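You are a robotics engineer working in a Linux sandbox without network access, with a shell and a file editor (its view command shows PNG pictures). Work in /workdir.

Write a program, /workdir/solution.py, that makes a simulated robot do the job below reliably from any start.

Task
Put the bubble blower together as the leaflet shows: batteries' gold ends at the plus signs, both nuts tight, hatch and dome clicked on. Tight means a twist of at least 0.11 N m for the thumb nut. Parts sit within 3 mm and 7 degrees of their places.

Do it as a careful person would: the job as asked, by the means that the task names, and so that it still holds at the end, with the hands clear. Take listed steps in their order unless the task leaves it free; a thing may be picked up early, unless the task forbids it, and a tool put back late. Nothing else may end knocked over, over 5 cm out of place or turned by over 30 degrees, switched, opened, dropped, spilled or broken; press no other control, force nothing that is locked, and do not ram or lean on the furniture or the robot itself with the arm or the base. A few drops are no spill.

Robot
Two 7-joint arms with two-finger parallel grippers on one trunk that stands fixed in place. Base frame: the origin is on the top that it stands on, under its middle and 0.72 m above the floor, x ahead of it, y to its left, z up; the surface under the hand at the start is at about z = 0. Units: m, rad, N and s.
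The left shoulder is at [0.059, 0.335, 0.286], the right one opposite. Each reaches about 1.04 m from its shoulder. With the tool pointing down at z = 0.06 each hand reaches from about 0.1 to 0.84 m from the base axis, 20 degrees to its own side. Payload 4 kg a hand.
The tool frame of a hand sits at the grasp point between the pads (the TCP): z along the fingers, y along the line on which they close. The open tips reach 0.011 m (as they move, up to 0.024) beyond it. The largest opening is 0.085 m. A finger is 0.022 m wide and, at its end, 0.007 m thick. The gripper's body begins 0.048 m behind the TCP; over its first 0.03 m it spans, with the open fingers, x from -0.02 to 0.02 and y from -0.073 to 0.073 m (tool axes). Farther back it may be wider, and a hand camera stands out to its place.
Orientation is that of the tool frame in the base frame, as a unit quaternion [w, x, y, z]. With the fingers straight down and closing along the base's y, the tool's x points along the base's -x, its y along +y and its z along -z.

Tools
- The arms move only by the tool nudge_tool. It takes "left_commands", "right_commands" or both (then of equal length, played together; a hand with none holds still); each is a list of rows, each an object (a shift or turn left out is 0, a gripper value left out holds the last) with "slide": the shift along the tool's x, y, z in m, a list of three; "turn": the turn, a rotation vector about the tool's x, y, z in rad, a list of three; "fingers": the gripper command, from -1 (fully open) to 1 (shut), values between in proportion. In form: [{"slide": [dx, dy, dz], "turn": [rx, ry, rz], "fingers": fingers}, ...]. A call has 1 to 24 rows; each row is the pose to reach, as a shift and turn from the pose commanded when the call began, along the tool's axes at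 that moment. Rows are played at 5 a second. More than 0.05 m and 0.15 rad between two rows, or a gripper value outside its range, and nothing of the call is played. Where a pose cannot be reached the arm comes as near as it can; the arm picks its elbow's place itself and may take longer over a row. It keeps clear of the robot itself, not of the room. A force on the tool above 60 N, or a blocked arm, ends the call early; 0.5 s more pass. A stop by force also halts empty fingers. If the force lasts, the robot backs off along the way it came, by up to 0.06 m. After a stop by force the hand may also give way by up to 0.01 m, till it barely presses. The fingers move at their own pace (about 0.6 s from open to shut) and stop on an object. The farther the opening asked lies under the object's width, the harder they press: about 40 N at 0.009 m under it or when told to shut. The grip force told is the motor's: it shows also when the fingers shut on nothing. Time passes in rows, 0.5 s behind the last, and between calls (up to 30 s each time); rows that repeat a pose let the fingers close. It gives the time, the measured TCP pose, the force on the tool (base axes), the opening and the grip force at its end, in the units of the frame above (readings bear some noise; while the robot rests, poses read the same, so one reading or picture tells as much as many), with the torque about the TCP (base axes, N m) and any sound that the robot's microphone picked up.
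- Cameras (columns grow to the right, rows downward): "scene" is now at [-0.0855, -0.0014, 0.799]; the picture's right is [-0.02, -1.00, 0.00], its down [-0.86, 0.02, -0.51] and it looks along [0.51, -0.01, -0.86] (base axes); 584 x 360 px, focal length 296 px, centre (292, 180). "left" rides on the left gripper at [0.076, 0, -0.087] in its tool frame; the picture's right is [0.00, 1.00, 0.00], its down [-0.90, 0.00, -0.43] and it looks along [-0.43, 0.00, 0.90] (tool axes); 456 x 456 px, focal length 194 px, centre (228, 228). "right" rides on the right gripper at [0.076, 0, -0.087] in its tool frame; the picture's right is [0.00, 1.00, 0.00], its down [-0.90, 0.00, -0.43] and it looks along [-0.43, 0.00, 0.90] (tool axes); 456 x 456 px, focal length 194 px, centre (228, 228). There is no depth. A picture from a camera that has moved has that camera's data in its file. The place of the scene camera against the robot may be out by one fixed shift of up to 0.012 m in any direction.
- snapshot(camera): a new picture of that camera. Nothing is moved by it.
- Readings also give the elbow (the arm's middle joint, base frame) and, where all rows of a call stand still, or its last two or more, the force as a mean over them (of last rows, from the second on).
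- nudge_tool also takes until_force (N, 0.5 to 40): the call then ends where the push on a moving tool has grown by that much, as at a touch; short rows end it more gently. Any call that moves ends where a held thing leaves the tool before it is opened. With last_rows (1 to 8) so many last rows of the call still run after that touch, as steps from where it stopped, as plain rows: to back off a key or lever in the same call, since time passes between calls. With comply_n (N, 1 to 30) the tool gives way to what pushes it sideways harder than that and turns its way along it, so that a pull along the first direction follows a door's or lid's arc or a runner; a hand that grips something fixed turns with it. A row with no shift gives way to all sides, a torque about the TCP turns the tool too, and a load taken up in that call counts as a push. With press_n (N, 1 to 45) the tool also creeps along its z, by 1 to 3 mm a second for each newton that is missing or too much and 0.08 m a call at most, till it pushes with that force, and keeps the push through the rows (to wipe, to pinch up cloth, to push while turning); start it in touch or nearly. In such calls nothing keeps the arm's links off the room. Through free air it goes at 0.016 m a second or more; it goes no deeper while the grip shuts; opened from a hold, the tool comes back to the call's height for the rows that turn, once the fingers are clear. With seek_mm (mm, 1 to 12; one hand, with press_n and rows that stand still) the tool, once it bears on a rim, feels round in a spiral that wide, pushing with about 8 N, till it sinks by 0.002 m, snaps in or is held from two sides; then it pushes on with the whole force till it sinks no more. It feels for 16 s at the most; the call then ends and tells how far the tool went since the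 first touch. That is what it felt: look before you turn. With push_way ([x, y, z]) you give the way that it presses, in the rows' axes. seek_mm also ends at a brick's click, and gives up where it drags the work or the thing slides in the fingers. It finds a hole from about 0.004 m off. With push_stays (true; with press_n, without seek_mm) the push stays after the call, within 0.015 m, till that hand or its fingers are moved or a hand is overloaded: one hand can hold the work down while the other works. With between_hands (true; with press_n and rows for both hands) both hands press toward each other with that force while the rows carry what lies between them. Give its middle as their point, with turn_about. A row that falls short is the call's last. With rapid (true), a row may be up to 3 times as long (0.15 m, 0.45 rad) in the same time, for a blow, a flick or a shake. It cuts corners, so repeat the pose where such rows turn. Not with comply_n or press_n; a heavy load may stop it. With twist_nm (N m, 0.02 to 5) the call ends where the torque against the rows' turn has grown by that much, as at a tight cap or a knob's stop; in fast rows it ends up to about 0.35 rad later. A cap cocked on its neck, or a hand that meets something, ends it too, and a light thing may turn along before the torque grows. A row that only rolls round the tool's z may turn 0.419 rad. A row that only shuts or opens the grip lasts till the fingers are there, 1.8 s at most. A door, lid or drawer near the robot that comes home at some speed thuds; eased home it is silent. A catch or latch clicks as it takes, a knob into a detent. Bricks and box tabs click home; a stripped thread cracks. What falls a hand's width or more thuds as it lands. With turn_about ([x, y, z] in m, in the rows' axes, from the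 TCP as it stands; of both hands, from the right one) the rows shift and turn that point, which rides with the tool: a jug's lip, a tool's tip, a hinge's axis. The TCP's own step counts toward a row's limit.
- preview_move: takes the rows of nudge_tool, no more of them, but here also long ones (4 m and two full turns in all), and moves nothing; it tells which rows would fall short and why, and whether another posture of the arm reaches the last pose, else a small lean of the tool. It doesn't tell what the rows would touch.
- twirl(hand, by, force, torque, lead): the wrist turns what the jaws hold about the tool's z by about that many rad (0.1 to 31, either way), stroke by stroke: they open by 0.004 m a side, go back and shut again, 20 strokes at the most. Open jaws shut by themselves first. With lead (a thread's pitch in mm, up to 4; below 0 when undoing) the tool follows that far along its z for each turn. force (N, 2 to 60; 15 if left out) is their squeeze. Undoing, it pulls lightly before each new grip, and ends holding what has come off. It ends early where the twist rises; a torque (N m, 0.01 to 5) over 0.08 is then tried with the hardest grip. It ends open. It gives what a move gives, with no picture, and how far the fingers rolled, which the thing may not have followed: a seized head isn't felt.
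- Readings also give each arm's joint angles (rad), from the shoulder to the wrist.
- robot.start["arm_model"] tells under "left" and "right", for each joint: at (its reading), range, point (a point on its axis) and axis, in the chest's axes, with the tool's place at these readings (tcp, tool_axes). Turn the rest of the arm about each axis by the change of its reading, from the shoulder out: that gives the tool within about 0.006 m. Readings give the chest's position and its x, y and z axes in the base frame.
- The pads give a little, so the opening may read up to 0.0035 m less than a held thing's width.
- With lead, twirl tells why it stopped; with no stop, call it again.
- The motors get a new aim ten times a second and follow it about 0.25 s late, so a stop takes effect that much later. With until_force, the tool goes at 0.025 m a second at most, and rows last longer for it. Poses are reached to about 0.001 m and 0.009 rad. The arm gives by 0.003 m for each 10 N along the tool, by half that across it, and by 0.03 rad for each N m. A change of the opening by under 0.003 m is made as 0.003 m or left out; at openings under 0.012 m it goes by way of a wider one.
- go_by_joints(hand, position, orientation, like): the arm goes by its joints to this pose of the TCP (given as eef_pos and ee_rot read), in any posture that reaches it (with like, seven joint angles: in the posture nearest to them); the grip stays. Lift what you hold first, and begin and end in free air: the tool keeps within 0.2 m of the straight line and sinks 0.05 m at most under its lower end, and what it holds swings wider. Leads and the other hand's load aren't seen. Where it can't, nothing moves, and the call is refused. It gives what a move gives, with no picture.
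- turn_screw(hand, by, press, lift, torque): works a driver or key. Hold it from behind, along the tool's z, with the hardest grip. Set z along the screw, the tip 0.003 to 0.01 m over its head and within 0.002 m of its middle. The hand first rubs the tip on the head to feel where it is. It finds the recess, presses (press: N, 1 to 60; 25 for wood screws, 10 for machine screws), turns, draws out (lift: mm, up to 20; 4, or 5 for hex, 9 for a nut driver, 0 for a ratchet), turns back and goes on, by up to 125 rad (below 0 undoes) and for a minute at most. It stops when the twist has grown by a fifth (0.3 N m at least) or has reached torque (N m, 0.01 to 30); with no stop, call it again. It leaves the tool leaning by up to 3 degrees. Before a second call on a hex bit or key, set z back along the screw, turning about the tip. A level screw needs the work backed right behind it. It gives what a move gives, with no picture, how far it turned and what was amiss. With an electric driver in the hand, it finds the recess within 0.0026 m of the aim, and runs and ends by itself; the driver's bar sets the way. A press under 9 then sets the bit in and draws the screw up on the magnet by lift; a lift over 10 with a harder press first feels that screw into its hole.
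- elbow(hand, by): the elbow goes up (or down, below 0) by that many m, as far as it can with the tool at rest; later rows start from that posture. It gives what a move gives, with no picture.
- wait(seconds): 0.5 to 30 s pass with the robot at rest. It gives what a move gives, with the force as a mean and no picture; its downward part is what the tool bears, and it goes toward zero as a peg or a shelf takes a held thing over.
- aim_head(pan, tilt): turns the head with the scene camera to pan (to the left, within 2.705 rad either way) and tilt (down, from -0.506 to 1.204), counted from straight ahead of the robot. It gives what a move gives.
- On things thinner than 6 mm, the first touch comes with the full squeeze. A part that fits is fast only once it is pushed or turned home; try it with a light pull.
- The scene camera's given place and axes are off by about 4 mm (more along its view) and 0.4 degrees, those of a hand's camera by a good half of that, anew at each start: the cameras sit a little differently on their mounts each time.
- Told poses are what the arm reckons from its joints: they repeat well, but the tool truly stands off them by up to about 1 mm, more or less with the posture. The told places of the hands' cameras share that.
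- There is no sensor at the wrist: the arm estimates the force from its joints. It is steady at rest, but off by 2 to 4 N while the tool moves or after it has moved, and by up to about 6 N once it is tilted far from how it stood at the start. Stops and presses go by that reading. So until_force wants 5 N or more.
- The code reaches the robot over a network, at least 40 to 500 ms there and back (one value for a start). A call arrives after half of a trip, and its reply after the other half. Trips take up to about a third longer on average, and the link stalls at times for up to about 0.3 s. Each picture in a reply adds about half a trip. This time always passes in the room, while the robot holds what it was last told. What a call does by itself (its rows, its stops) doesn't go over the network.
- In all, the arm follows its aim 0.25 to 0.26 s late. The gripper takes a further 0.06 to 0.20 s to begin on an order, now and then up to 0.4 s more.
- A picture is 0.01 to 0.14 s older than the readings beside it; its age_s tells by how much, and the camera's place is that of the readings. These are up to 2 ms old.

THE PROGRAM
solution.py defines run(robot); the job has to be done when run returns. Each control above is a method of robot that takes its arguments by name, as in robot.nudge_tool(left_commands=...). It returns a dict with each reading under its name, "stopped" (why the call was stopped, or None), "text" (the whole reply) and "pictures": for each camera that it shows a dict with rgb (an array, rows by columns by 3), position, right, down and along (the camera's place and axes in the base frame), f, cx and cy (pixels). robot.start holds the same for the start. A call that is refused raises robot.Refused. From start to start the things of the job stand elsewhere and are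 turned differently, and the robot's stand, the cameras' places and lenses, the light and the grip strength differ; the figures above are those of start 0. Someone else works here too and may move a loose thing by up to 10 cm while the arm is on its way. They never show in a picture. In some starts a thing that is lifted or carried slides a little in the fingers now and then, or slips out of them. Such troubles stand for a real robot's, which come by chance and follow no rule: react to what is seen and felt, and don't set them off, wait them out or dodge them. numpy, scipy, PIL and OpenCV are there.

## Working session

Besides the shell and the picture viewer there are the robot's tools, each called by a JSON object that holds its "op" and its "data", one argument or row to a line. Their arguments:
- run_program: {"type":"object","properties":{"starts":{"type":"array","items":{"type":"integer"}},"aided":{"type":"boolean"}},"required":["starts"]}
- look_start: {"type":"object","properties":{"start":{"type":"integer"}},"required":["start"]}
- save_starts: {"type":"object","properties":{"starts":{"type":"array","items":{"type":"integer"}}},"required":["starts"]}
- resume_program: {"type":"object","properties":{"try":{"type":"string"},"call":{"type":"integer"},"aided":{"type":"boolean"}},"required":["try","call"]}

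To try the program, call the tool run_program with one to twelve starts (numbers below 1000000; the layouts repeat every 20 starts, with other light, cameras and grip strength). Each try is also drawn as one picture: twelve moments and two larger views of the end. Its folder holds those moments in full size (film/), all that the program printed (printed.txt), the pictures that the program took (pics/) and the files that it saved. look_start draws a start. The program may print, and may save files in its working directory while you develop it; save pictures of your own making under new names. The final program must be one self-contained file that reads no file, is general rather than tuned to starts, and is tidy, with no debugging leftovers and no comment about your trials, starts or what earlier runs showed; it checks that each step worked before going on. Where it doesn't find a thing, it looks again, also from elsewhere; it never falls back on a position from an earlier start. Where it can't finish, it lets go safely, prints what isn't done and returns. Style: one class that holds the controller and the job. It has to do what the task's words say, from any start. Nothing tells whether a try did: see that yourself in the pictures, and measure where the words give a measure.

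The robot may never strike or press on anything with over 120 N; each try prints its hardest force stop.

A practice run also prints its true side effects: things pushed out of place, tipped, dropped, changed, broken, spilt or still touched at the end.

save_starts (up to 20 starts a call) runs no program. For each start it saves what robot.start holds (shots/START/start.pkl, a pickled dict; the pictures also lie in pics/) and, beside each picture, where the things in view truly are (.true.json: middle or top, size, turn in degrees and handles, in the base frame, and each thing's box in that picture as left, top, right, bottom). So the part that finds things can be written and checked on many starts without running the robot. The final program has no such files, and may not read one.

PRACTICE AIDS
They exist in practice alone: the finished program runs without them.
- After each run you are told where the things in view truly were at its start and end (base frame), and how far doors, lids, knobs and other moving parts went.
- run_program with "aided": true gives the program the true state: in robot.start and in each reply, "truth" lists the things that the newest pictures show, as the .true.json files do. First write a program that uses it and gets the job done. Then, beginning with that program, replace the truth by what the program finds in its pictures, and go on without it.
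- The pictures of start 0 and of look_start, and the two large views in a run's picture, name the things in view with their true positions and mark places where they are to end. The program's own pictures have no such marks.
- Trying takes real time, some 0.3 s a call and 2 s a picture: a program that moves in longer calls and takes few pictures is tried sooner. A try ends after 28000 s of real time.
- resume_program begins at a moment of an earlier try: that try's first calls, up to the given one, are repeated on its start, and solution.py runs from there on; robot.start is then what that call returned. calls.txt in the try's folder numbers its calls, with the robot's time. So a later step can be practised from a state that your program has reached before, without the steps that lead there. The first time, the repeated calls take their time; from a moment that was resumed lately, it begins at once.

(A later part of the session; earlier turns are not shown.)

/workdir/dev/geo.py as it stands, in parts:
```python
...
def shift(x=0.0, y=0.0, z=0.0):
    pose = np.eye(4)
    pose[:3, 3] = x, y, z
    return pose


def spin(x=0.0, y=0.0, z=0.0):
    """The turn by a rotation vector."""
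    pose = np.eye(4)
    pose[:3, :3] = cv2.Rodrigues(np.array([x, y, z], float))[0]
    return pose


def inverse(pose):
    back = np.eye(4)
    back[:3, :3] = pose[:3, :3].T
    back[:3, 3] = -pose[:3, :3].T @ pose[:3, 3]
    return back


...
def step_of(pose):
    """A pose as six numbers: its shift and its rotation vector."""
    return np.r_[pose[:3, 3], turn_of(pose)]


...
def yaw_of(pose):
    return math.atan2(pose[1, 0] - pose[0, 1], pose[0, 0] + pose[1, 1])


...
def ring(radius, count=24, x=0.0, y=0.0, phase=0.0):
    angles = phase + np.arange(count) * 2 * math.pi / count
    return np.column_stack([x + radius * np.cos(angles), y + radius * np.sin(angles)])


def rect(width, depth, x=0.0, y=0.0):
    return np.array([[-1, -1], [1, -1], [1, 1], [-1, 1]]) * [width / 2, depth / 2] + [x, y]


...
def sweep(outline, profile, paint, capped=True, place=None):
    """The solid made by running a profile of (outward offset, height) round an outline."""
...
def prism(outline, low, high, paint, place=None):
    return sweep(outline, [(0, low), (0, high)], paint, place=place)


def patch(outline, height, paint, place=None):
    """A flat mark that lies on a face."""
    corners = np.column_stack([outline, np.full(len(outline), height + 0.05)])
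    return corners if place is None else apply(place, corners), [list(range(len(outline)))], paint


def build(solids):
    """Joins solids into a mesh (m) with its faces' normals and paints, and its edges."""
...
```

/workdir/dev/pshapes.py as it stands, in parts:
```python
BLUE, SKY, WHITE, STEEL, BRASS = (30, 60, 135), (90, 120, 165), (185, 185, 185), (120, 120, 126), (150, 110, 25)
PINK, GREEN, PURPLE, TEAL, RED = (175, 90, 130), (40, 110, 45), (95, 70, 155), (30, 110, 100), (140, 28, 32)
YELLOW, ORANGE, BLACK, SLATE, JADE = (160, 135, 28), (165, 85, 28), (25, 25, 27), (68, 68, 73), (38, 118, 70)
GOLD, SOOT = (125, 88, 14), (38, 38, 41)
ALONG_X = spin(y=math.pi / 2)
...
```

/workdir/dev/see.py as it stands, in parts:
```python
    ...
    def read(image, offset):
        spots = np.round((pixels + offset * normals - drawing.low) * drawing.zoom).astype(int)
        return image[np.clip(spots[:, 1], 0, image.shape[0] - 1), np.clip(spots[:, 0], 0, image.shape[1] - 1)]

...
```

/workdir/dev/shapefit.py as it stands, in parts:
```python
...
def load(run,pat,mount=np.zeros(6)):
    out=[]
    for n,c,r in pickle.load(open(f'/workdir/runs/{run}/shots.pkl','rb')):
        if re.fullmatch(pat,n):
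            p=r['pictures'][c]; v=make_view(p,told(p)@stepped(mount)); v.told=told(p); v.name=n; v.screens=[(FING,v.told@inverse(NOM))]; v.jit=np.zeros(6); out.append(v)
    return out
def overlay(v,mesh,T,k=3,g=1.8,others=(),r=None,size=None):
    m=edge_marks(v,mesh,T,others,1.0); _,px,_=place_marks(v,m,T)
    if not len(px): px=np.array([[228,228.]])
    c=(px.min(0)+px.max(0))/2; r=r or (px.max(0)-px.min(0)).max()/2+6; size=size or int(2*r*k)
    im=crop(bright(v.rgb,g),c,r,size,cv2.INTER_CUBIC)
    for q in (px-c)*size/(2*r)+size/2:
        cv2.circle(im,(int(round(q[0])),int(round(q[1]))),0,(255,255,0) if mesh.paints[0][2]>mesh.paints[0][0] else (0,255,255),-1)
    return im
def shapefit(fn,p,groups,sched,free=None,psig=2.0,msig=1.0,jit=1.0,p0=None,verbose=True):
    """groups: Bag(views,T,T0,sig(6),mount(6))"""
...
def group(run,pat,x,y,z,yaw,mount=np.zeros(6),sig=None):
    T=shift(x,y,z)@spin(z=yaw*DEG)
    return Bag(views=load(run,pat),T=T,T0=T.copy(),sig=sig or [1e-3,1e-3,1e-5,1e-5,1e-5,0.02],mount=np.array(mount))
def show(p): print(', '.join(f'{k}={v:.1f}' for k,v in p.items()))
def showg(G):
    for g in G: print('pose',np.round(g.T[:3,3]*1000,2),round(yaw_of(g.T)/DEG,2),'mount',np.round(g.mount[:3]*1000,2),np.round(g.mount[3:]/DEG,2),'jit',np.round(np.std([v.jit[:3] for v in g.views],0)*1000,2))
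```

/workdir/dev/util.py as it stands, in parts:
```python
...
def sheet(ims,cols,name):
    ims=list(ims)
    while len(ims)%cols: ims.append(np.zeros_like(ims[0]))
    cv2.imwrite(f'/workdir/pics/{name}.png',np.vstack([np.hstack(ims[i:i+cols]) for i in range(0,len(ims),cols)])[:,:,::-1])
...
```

View /workdir/pics/c1.png

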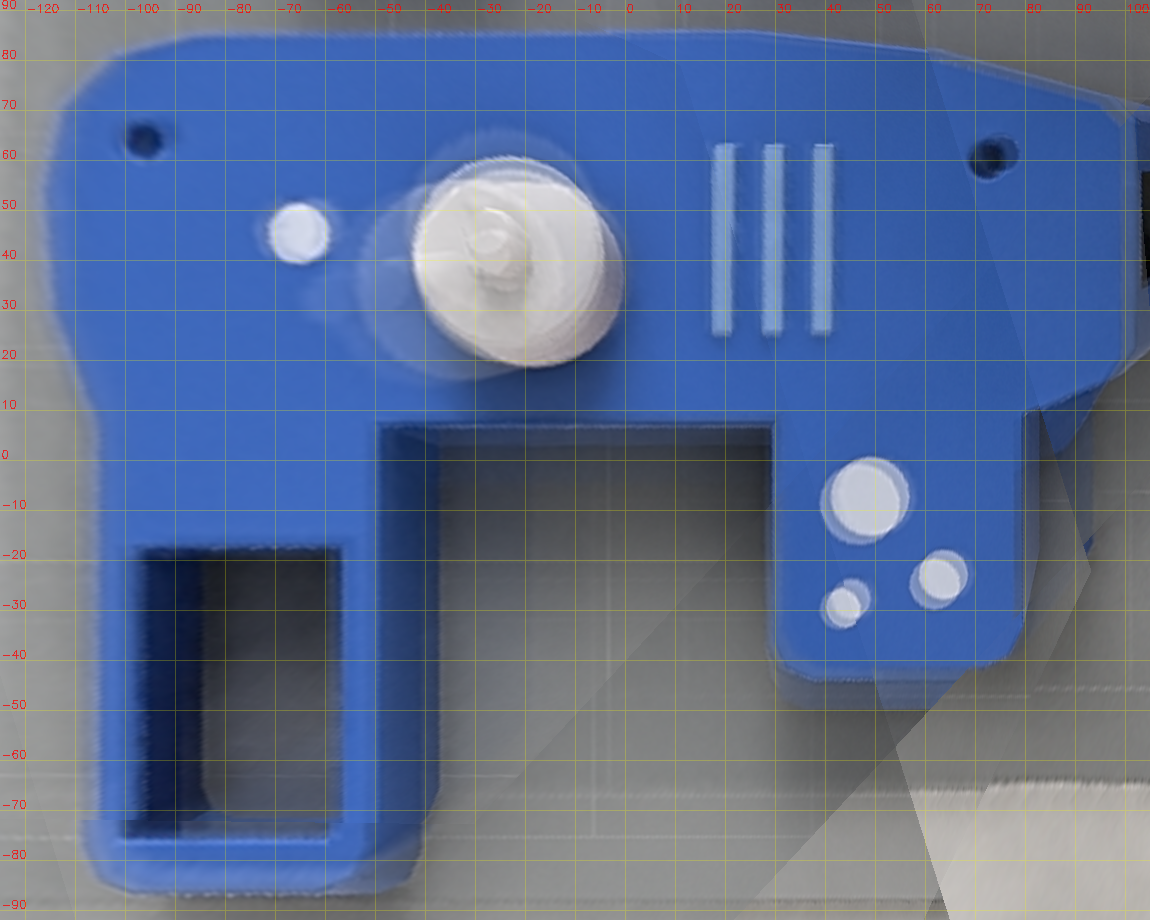

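```bash
cd /workdir; cat >> dev/pshapes.py <<'EOF'

def block(w, d, lo, hi, c, paint, x=0, y=0):
    return sweep(rect(w, d, x, y), [(0, lo), (0, hi - c), (-c, hi)], paint)
def teeth(n, root, tip, wr, wt, ph=0):
    one = np.array([(root, -wr), (tip, -wt), (tip, wt), (root, wr)])
    return np.vstack([one @ spin(z=ph + 2 * math.pi * k / n)[:2, :2].T for k in range(n)])
OUT2 = [(99, 57.5), (99, 68), (94, 73), (57, 83), (21, 87), (-91, 87), (-107, 83), (-118, 72), (-122, 55), (-120, 31), (-111, 7), (-111, -79), (-105, -87), (-60, -87), (-53, -79), (-53, 7), (-46.5, 7),
       (-31.5, 7), (27, 7), (27, -39.5), (33.5, -45), (70.5, -45), (77, -39.5), (77, 7), (95, 15), (99, 21), (99, 32.5)]
def cover(p):
    o = np.array(OUT2, float); z = p['top']
    S = [prism(o, 0, z, BLUE), sweep(ring(p['br'], 32, p['bx'], p['by']), [(0, z), (0, p['bz'])], WHITE), prism(ring(p['pr'], 16, p['bx'], p['by']), p['bz'], p['pz'], WHITE),
         patch(rect(p['ww'], p['wd'], p['wx'], p['wy']), z, SOOT)]
    S += [patch(ring(p[f'r{i}'], 20, p[f'x{i}'], p[f'y{i}']), z, WHITE if i < 4 else BLACK) for i in range(6)]
    S += [prism(rect(p['sw'], p['sl'], p['sx'] + k * p['sp'], p['sy']), z, z + p['sh'], SKY) for k in (-1, 0, 1)]
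    return S
def gear(n, paint):
    return lambda p: [prism(teeth(n, p['root'], p['tip'], p['wr'], p['wt']), 0, p['h'], paint), prism(ring(p['hub'], 24), p['h'], p['top'], paint), patch(ring(p['hole'], 12), p['top'], BLACK)]
def fan(p):
    return gear(16, TEAL)(p) + [prism(rect(p['br'] - 5, p['bt'], (p['br'] + 5) / 2), p['h'], p['bz'], TEAL, spin(z=p['ph'] * DEG + k * math.pi / 6)) for k in range(12)]
def lying(z): return shift(z=z) @ ALONG_X
def lobes(p):
    a = np.arange(36) * math.pi / 18
    return ring(1, 36) * (p['r'] + p['a'] * np.cos(6 * a) + p['b'] * np.cos(12 * a))[:, None]
SH = dict(
 cover=(cover, dict(top=20, br=17, bx=-29, by=42, bz=32, pr=4, pz=40, ww=42, wd=58, wx=-82, wy=-47, r0=6, x0=-69, y0=47, r1=8, x1=46, y1=-7, r2=5, x2=61, y2=-24, r3=3.5, x3=41, y3=-30, r4=4, x4=-101, y4=65, r5=4, x5=71, y5=61, sw=4, sl=38, sx=27, sp=10, sy=45, sh=0.6)),
 switch=(lambda p: [block(p['w'], p['d'], 0, p['h'], 0.5, PURPLE), prism(rect(p['kw'], p['kd'], p['kx'], p['ky']), p['h'], p['top'], BLACK)], dict(w=12, d=20, h=22, top=25, kw=6, kd=8, kx=0, ky=0)),
 speaker=(lambda p: [prism(ring(p['r'], 32), 0, p['h'], SOOT), patch(ring(p['r1'], 24), p['z1'], SLATE), patch(ring(p['r2'], 16), p['z2'], WHITE)], dict(r=12, h=20, r1=10, z1=20.5, r2=4, z2=21)),
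 motor=(lambda p: [block(p['w'], p['d'], 0, p['h'], 1, SLATE, p['x']), prism(rect(p['cw'], p['cd'], p['cx']), 0, p['ch'], BLACK), prism(ring(p['sr'], 8), 13, p['w0'], STEEL, lying(p['z'])), prism(ring(p['wr'], 12), p['w0'], p['w1'], WHITE, lying(p['z']))], dict(w=23, d=20, h=16, x=1.5, cw=3, cd=20, cx=-11.5, ch=16, sr=1, z=8, w0=26, w1=42, wr=2.5)),
 pump=(lambda p: [block(p['w'], p['d'], 0, p['h'], 0.6, GREEN)] + [prism(ring(p['r'], 12, p[k], p['y']), p['h'], p['top'], WHITE) for k in ('x0', 'x1')], dict(w=20, d=16, h=22, r=2, x0=-5, x1=5, y=0, top=27)),
 tank=(lambda p: [block(p['w'], p['d'], 0, p['h'], p['c'], PINK), prism(ring(p['r'], 24, p['x'], p['y']), p['h'], p['top'], WHITE)], dict(w=32, d=34, h=23, c=1, r=6.5, x=0, y=0, top=27)),
 trigger=(lambda p: [prism(ring(p['r'], 24), 0, p['top'], WHITE), patch(ring(p['hole'], 12), p['top'], SOOT), prism(np.array([(p['a'], -3), (p['a'], p['ya']), (p['xt'], p['yt']), (p['xu'], p['yu']), (p['b'], p['yb']), (p['b'], -3)]), 0, p['h'], WHITE)], dict(r=6, top=25, hole=2.3, a=-4, b=5, ya=-38, yb=-38, xt=0, yt=-46, xu=5, yu=-44, h=10)),
 large=(gear(12, RED), dict(root=12, tip=17, wr=1.5, wt=0.6, h=6, hub=6, top=17, hole=2.3)),
 small=(gear(8, YELLOW), dict(root=6.5, tip=11.5, wr=1.5, wt=0.6, h=6, hub=6, top=17, hole=2.3)),
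 fan=(fan, dict(root=17, tip=22, wr=1.5, wt=0.6, h=6, hub=6, top=17, hole=2.3, br=16, bt=1.6, bz=16, ph=0)),
 nozzle=(lambda p: [prism(rect(p['t'], p['w'], p['t'] / 2), p['lo'], p['hi'], ORANGE), sweep(ring(p['r'], 32), [(0, p['t']), (0, p['x1']), (p['dr'], p['x1']), (p['dr'], p['x2'])], ORANGE, place=lying(p['z'])), patch(ring(p['hole'], 24), p['x2'], BLACK, lying(p['z']))], dict(t=3, w=36, lo=0, hi=28, r=12, x1=23, dr=2, x2=28, z=14, hole=9)),
 nut=(lambda p: [prism(lobes(p), 0, p['h'], YELLOW)], dict(r=12.5, a=0.7, b=0.1, h=15)),
 dome=(lambda p: [sweep(ring(p['r'], 32), [(0, 0), (p['d0'], p['z0']), (p['d1'], 14), (p['d2'], 16)], GOLD)], dict(r=16, d0=0, z0=10, d1=-2, d2=-7)),
 hatch=(lambda p: [prism(rect(p['w'], p['d']), p['lo'], p['hi'], SKY), block(p['kw'], p['kd'], p['hi'], p['top'], 1, SKY, p['kx'], p['ky'])], dict(w=46, d=62, lo=4, hi=6, kw=10, kd=28, top=20, kx=0, ky=0)),
 battery=(lambda p: [prism(ring(p['r'], 20), p['x0'], p['x1'], JADE, lying(7)), prism(ring(p['r'], 20), p['x1'], p['x2'], BRASS, lying(7)), prism(ring(p['nr'], 12), p['x2'], p['x3'], STEEL, lying(7))], dict(r=7, x0=-25, x1=10, x2=24, x3=25, nr=2.5)),
)
EOF
cat > dev/f_parts.py <<'EOF'
exec(open('/workdir/dev/shapefit.py').read())
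_,gs=pickle.load(open('/workdir/dev/body2.pkl','rb'))
M={'004_start0':gs[0][1],'006_start16':gs[1][1],'005_start0':np.zeros(6)}
def grp(run,pat,x,y,z,yaw,off=(0,0)):
    g=group(run,pat,x,y,z,yaw,M[run],[1e-3,1e-3,3e-4,1e-5,1e-5,0.05]); g.T=g.T@shift(off[0]*MM,off[1]*MM); g.T0=g.T.copy(); g.mount0=M[run]; return g
SCH=[(7,[3,3,2,2,1.5],0),(5,[2,2,1.5,1.5,1,1],1),(4,[1.5,1.2,1,1,0.8],1),(3,[0.8,0.8,0.6,0.6],1),(3,[0.8,0.6,0.6,0.5],1)]
A,B,C='004_start0','005_start0','006_start16'
g=grp(B,r'o?lgear\d+',0.403,0.073,0.006,32); g.sig[2]=1e-5
shapefit(*SH['large'],[g],SCH,free=['root','tip','h','hub']); M[B]=g.mount; showg([g])
D=dict(cover=[(C,r'cover\d+',0.793,0.046,.006,180,(11.5,0))],
 switch=[(A,r'switch\d+',0.081,0.09,.006,156),(B,r'switch12',0.081,0.09,.006,156)],
 speaker=[(C,r'speaker\d+',0.185,0.083,.006,0),(B,r'speaker\d+',0.284,0.181,0,0)],
 motor=[(C,r'motor\d+',0.393,-0.044,.006,53,(-14.5,0)),(B,r'o?motor\d+',0.478,-0.115,.006,110,(-14.5,0))],
 pump=[(C,r'pump\d+',0.207,0.02,.006,-91),(A,r'pump\d+',0.201,0.012,.006,-149),(B,r'opump\d+',0.201,0.012,.006,-149)],
 tank=[(C,r'tank\d+',0.391,0.066,.006,-88),(A,r'tank\d+',0.348,0.182,0,-130),(B,r'otank\d+',0.348,0.182,0,-130)],
 trigger=[(A,r'trigger\d+',0.135,0.047,.006,-38,(0,20)),(B,r'otrigger\d+',0.135,0.047,.006,-38,(0,20))],
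 large=[(B,r'o?lgear\d+',0.403,0.073,0.006,32)],
 small=[(C,r'sgear\d+',0.319,0.037,.006,20),(B,r'sgear\d+',0.175,0.204,0,33)],
 fan=[(A,r'fan\d+',0.26,0.014,.006,17),(B,r'ofan\d+',0.26,0.014,.006,17)],
 nozzle=[(C,r'nozzle\d+',0.226,-0.053,.006,9,(-14,0))],
 nut=[(A,r'nut\d+',0.287,-0.119,.006,-48),(B,r'onut\d+',0.287,-0.119,.006,-48)],
 dome=[(B,r'dome\d+',0.59,-0.161,.006,0)],
 hatch=[(A,r'hatch\d+',0.172,-0.063,.006,-32)],
 battery=[(B,r'o?bat\d+',0.755,-0.086,.006,180)])
ims=[]
for n in sys.argv[1:] or D:
    G=[grp(*d) for d in D[n]]; print('==',n,end=' ')
    p=shapefit(*SH[n],G,SCH,msig=0.1,jit=1.5); show(p); print('   ',[(np.round(step_of(inverse(g.T0)@g.T)[:3]*1000,1).tolist(),round(yaw_of(inverse(g.T0)@g.T)/DEG,1)) for g in G])
    mesh=build(SH[n][0](p)); vs=[(g,v) for g in G for v in g.views]
    ims+=[overlay(v,mesh,g.T,size=250,g=1.3 if n in('trigger','cover') else 1.8) for g,v in (vs[0],vs[-1])]
sheet(ims,6,'p1')
EOF
python3 dev/f_parts.py
```

```text
quality 0.695
pose [404.14  73.15   6.  ] 31.55 mount [ 0.61 -0.2  -1.65] [-0.83  0.05  0.05] jit [0.07 0.08 0.02]
== cover quality 0.743
top=20.6, br=16.2, bx=-24.2, by=39.5, bz=30.2, pr=3.9, pz=42.2, ww=41.6, wd=58.0, wx=-81.8, wy=-46.8, r0=6.1, x0=-69.6, y0=46.3, r1=8.1, x1=45.8, y1=-9.0, r2=5.1, x2=60.9, y2=-25.1, r3=4.1, x3=41.8, y3=-30.0, r4=3.5, x4=-101.0, y4=65.2, r5=3.8, x5=70.9, y5=61.2, sw=3.8, sl=37.9, sx=26.6, sp=10.0, sy=44.4, sh=0.7
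    [([0.9, 0.5, -0.4], 0.0)]
== switch quality 0.772
w=11.7, d=19.8, h=22.0, top=22.3, kw=5.8, kd=8.5, kx=0.1, ky=0.3
    [([0.4, 0.3, -0.1], 0.4), ([-1.2, -1.0, 0.1], 0.7)]
== speaker quality 0.809
r=12.1, h=20.0, r1=9.7, z1=20.3, r2=4.2, z2=20.6
    [([-0.7, -0.2, -0.3], 0.3), ([2.3, 0.3, 0.2], 0.2)]
== motor quality 0.696
w=23.2, d=19.6, h=14.8, x=0.2, cw=2.8, cd=19.7, cx=-11.8, ch=14.8, sr=0.9, z=7.0, w0=27.6, w1=41.6, wr=2.2
    [([-0.3, 0.2, -0.3], 0.1), ([0.3, -1.5, 1.2], 0.1)]
== pump quality 0.77
w=19.9, d=15.9, h=21.6, r=2.2, x0=-5.0, x1=5.0, y=0.1, top=26.0
    [([0.2, -0.8, -0.2], -0.1), ([0.5, -0.2, -0.3], 0.7), ([-1.0, 0.6, 0.4], -0.5)]
== tank quality 0.742
w=31.3, d=33.3, h=20.8, c=-0.1, r=6.9, x=0.0, y=0.0, top=26.4
    [([0.4, -0.8, 0.1], 0.7), ([0.1, -0.3, -0.0], 0.1), ([-0.6, 1.0, 0.4], -0.3)]
== trigger quality 0.821
r=6.6, top=25.0, hole=2.2, a=-5.8, b=5.8, ya=-39.4, yb=-38.0, xt=2.2, yt=-45.9, xu=5.8, yu=-43.5, h=9.9
    [([-0.8, -0.4, -0.3], -0.2), ([1.4, 0.3, 0.3], -0.7)]
== large quality 0.726
root=12.5, tip=17.0, wr=1.8, wt=0.8, h=4.6, hub=6.1, top=16.1, hole=2.0
    [([1.0, -0.5, 0.9], -0.4)]
== small quality 0.526
root=7.2, tip=12.0, wr=1.8, wt=0.7, h=3.6, hub=6.0, top=15.8, hole=2.2
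    [([-0.8, -0.0, 0.3], 21.9), ([-2.8, 0.8, 0.0], 0.8)]
== fan quality 0.739
root=17.1, tip=22.0, wr=1.4, wt=0.5, h=5.5, hub=6.2, top=16.8, hole=2.2, br=16.3, bt=1.6, bz=15.6, ph=0.2
    [([-0.6, 0.0, -0.3], -0.2), ([1.3, -1.1, 0.4], -0.1)]
== nozzle quality 0.821
t=3.8, w=35.6, lo=-0.1, hi=26.8, r=11.9, x1=21.8, dr=2.1, x2=27.9, z=13.2, hole=8.6
    [([-0.8, -0.2, -0.0], -0.0)]
== nut quality 0.812
r=12.8, a=0.7, b=0.0, h=14.4
    [([-0.5, -0.4, -0.2], -1.0), ([1.0, 0.9, 0.5], 0.5)]
== dome quality 0.808
r=14.8, d0=1.4, z0=12.3, d1=1.5, d2=-7.0
    [([1.2, 0.1, -1.2], 0.2)]
== hatch quality 0.794
w=48.2, d=64.3, lo=6.4, hi=7.1, kw=11.4, kd=31.2, top=18.9, kx=-0.1, ky=0.3
    [([-0.5, -0.4, 0.1], -0.3)]
== battery quality 0.692
r=7.0, x0=-25.6, x1=9.6, x2=23.1, x3=25.0, nr=2.7
    [([-0.5, -0.1, -0.2], 0.1)]
```

View /workdir/pics/p1.png

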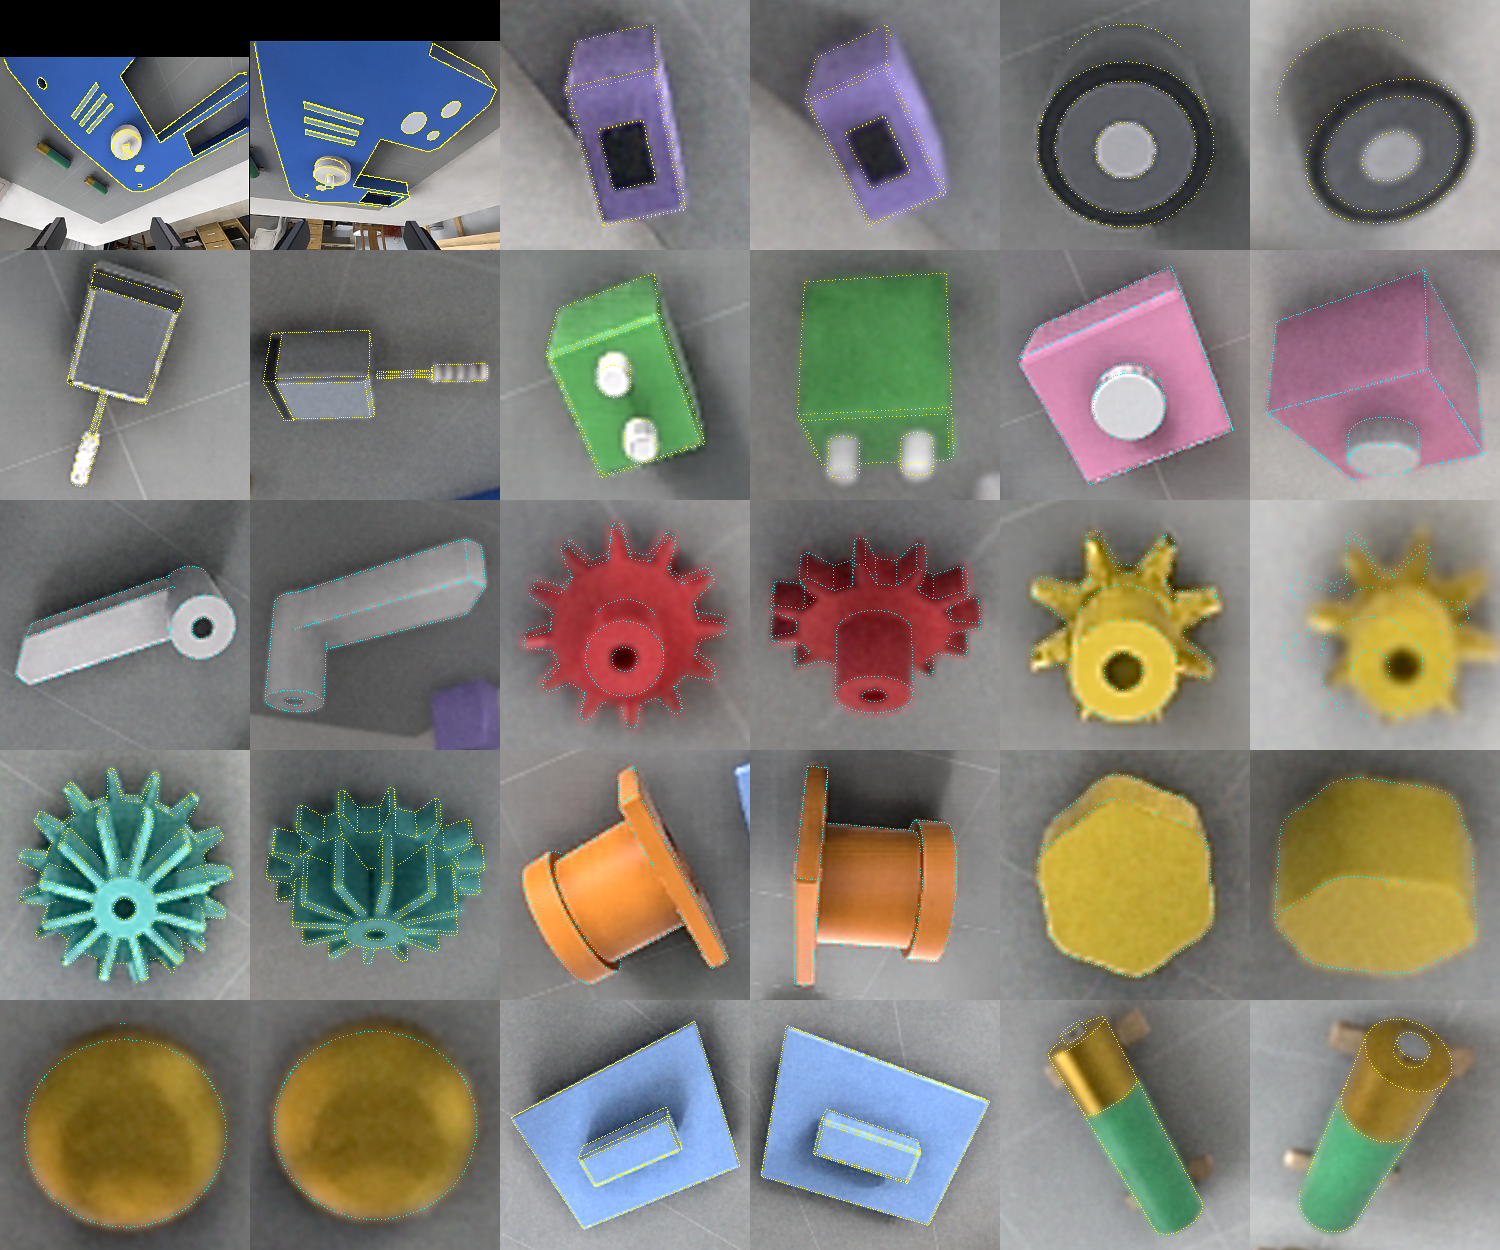

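```bash
cd /workdir; ls -la . dev; wc -l dev/*.py
```

```text
.:
total 40
drwxr-xr-x  7 agent agent 4096 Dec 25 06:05 .
drwxr-xr-x 22 root  root  4096 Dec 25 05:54 ..
drwxr-xr-x  2 agent agent 4096 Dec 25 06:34 dev
drwxr-xr-x  2 agent agent 4096 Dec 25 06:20 pics
drwxr-xr-x  7 agent agent 4096 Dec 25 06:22 runs
drwxr-xr-x 22 agent agent 4096 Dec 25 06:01 shots
-rw-r--r--  1 agent agent 7831 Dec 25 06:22 solution.py
drwxr-xr-x  3 agent agent 4096 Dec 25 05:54 start0

dev:
total 100
drwxr-xr-x 2 agent agent  4096 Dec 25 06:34 .
drwxr-xr-x 7 agent agent  4096 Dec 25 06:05 ..
-rw-r--r-- 1 agent agent  1455 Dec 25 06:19 ba0.py
-rw-r--r-- 1 agent agent  5492 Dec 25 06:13 base.py
-rw-r--r-- 1 agent agent  6490 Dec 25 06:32 body.pkl
-rw-r--r-- 1 agent agent  8759 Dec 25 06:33 body2.pkl
-rw-r--r-- 1 agent agent   709 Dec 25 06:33 c_cover.py
-rw-r--r-- 1 agent agent  1024 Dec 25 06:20 comp.py
-rw-r--r-- 1 agent agent   694 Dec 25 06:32 f_body.py
-rw-r--r-- 1 agent agent  2293 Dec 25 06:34 f_parts.py
-rw-r--r-- 1 agent agent  4278 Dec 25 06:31 geo.py
-rw-r--r-- 1 agent agent   176 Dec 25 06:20 m004.npy
-rw-r--r-- 1 agent agent  8743 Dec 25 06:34 pshapes.py
-rw-r--r-- 1 agent agent 10024 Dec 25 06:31 see.py
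-rw-r--r-- 1 agent agent  3854 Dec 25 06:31 shapefit.py
-rw-r--r-- 1 agent agent  1810 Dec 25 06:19 util.py
   27 dev/ba0.py
  123 dev/base.py
   12 dev/c_cover.py
   21 dev/comp.py
    9 dev/f_body.py
   31 dev/f_parts.py
  126 dev/geo.py
   79 dev/pshapes.py
  186 dev/see.py
   58 dev/shapefit.py
   32 dev/util.py
  704 total
```

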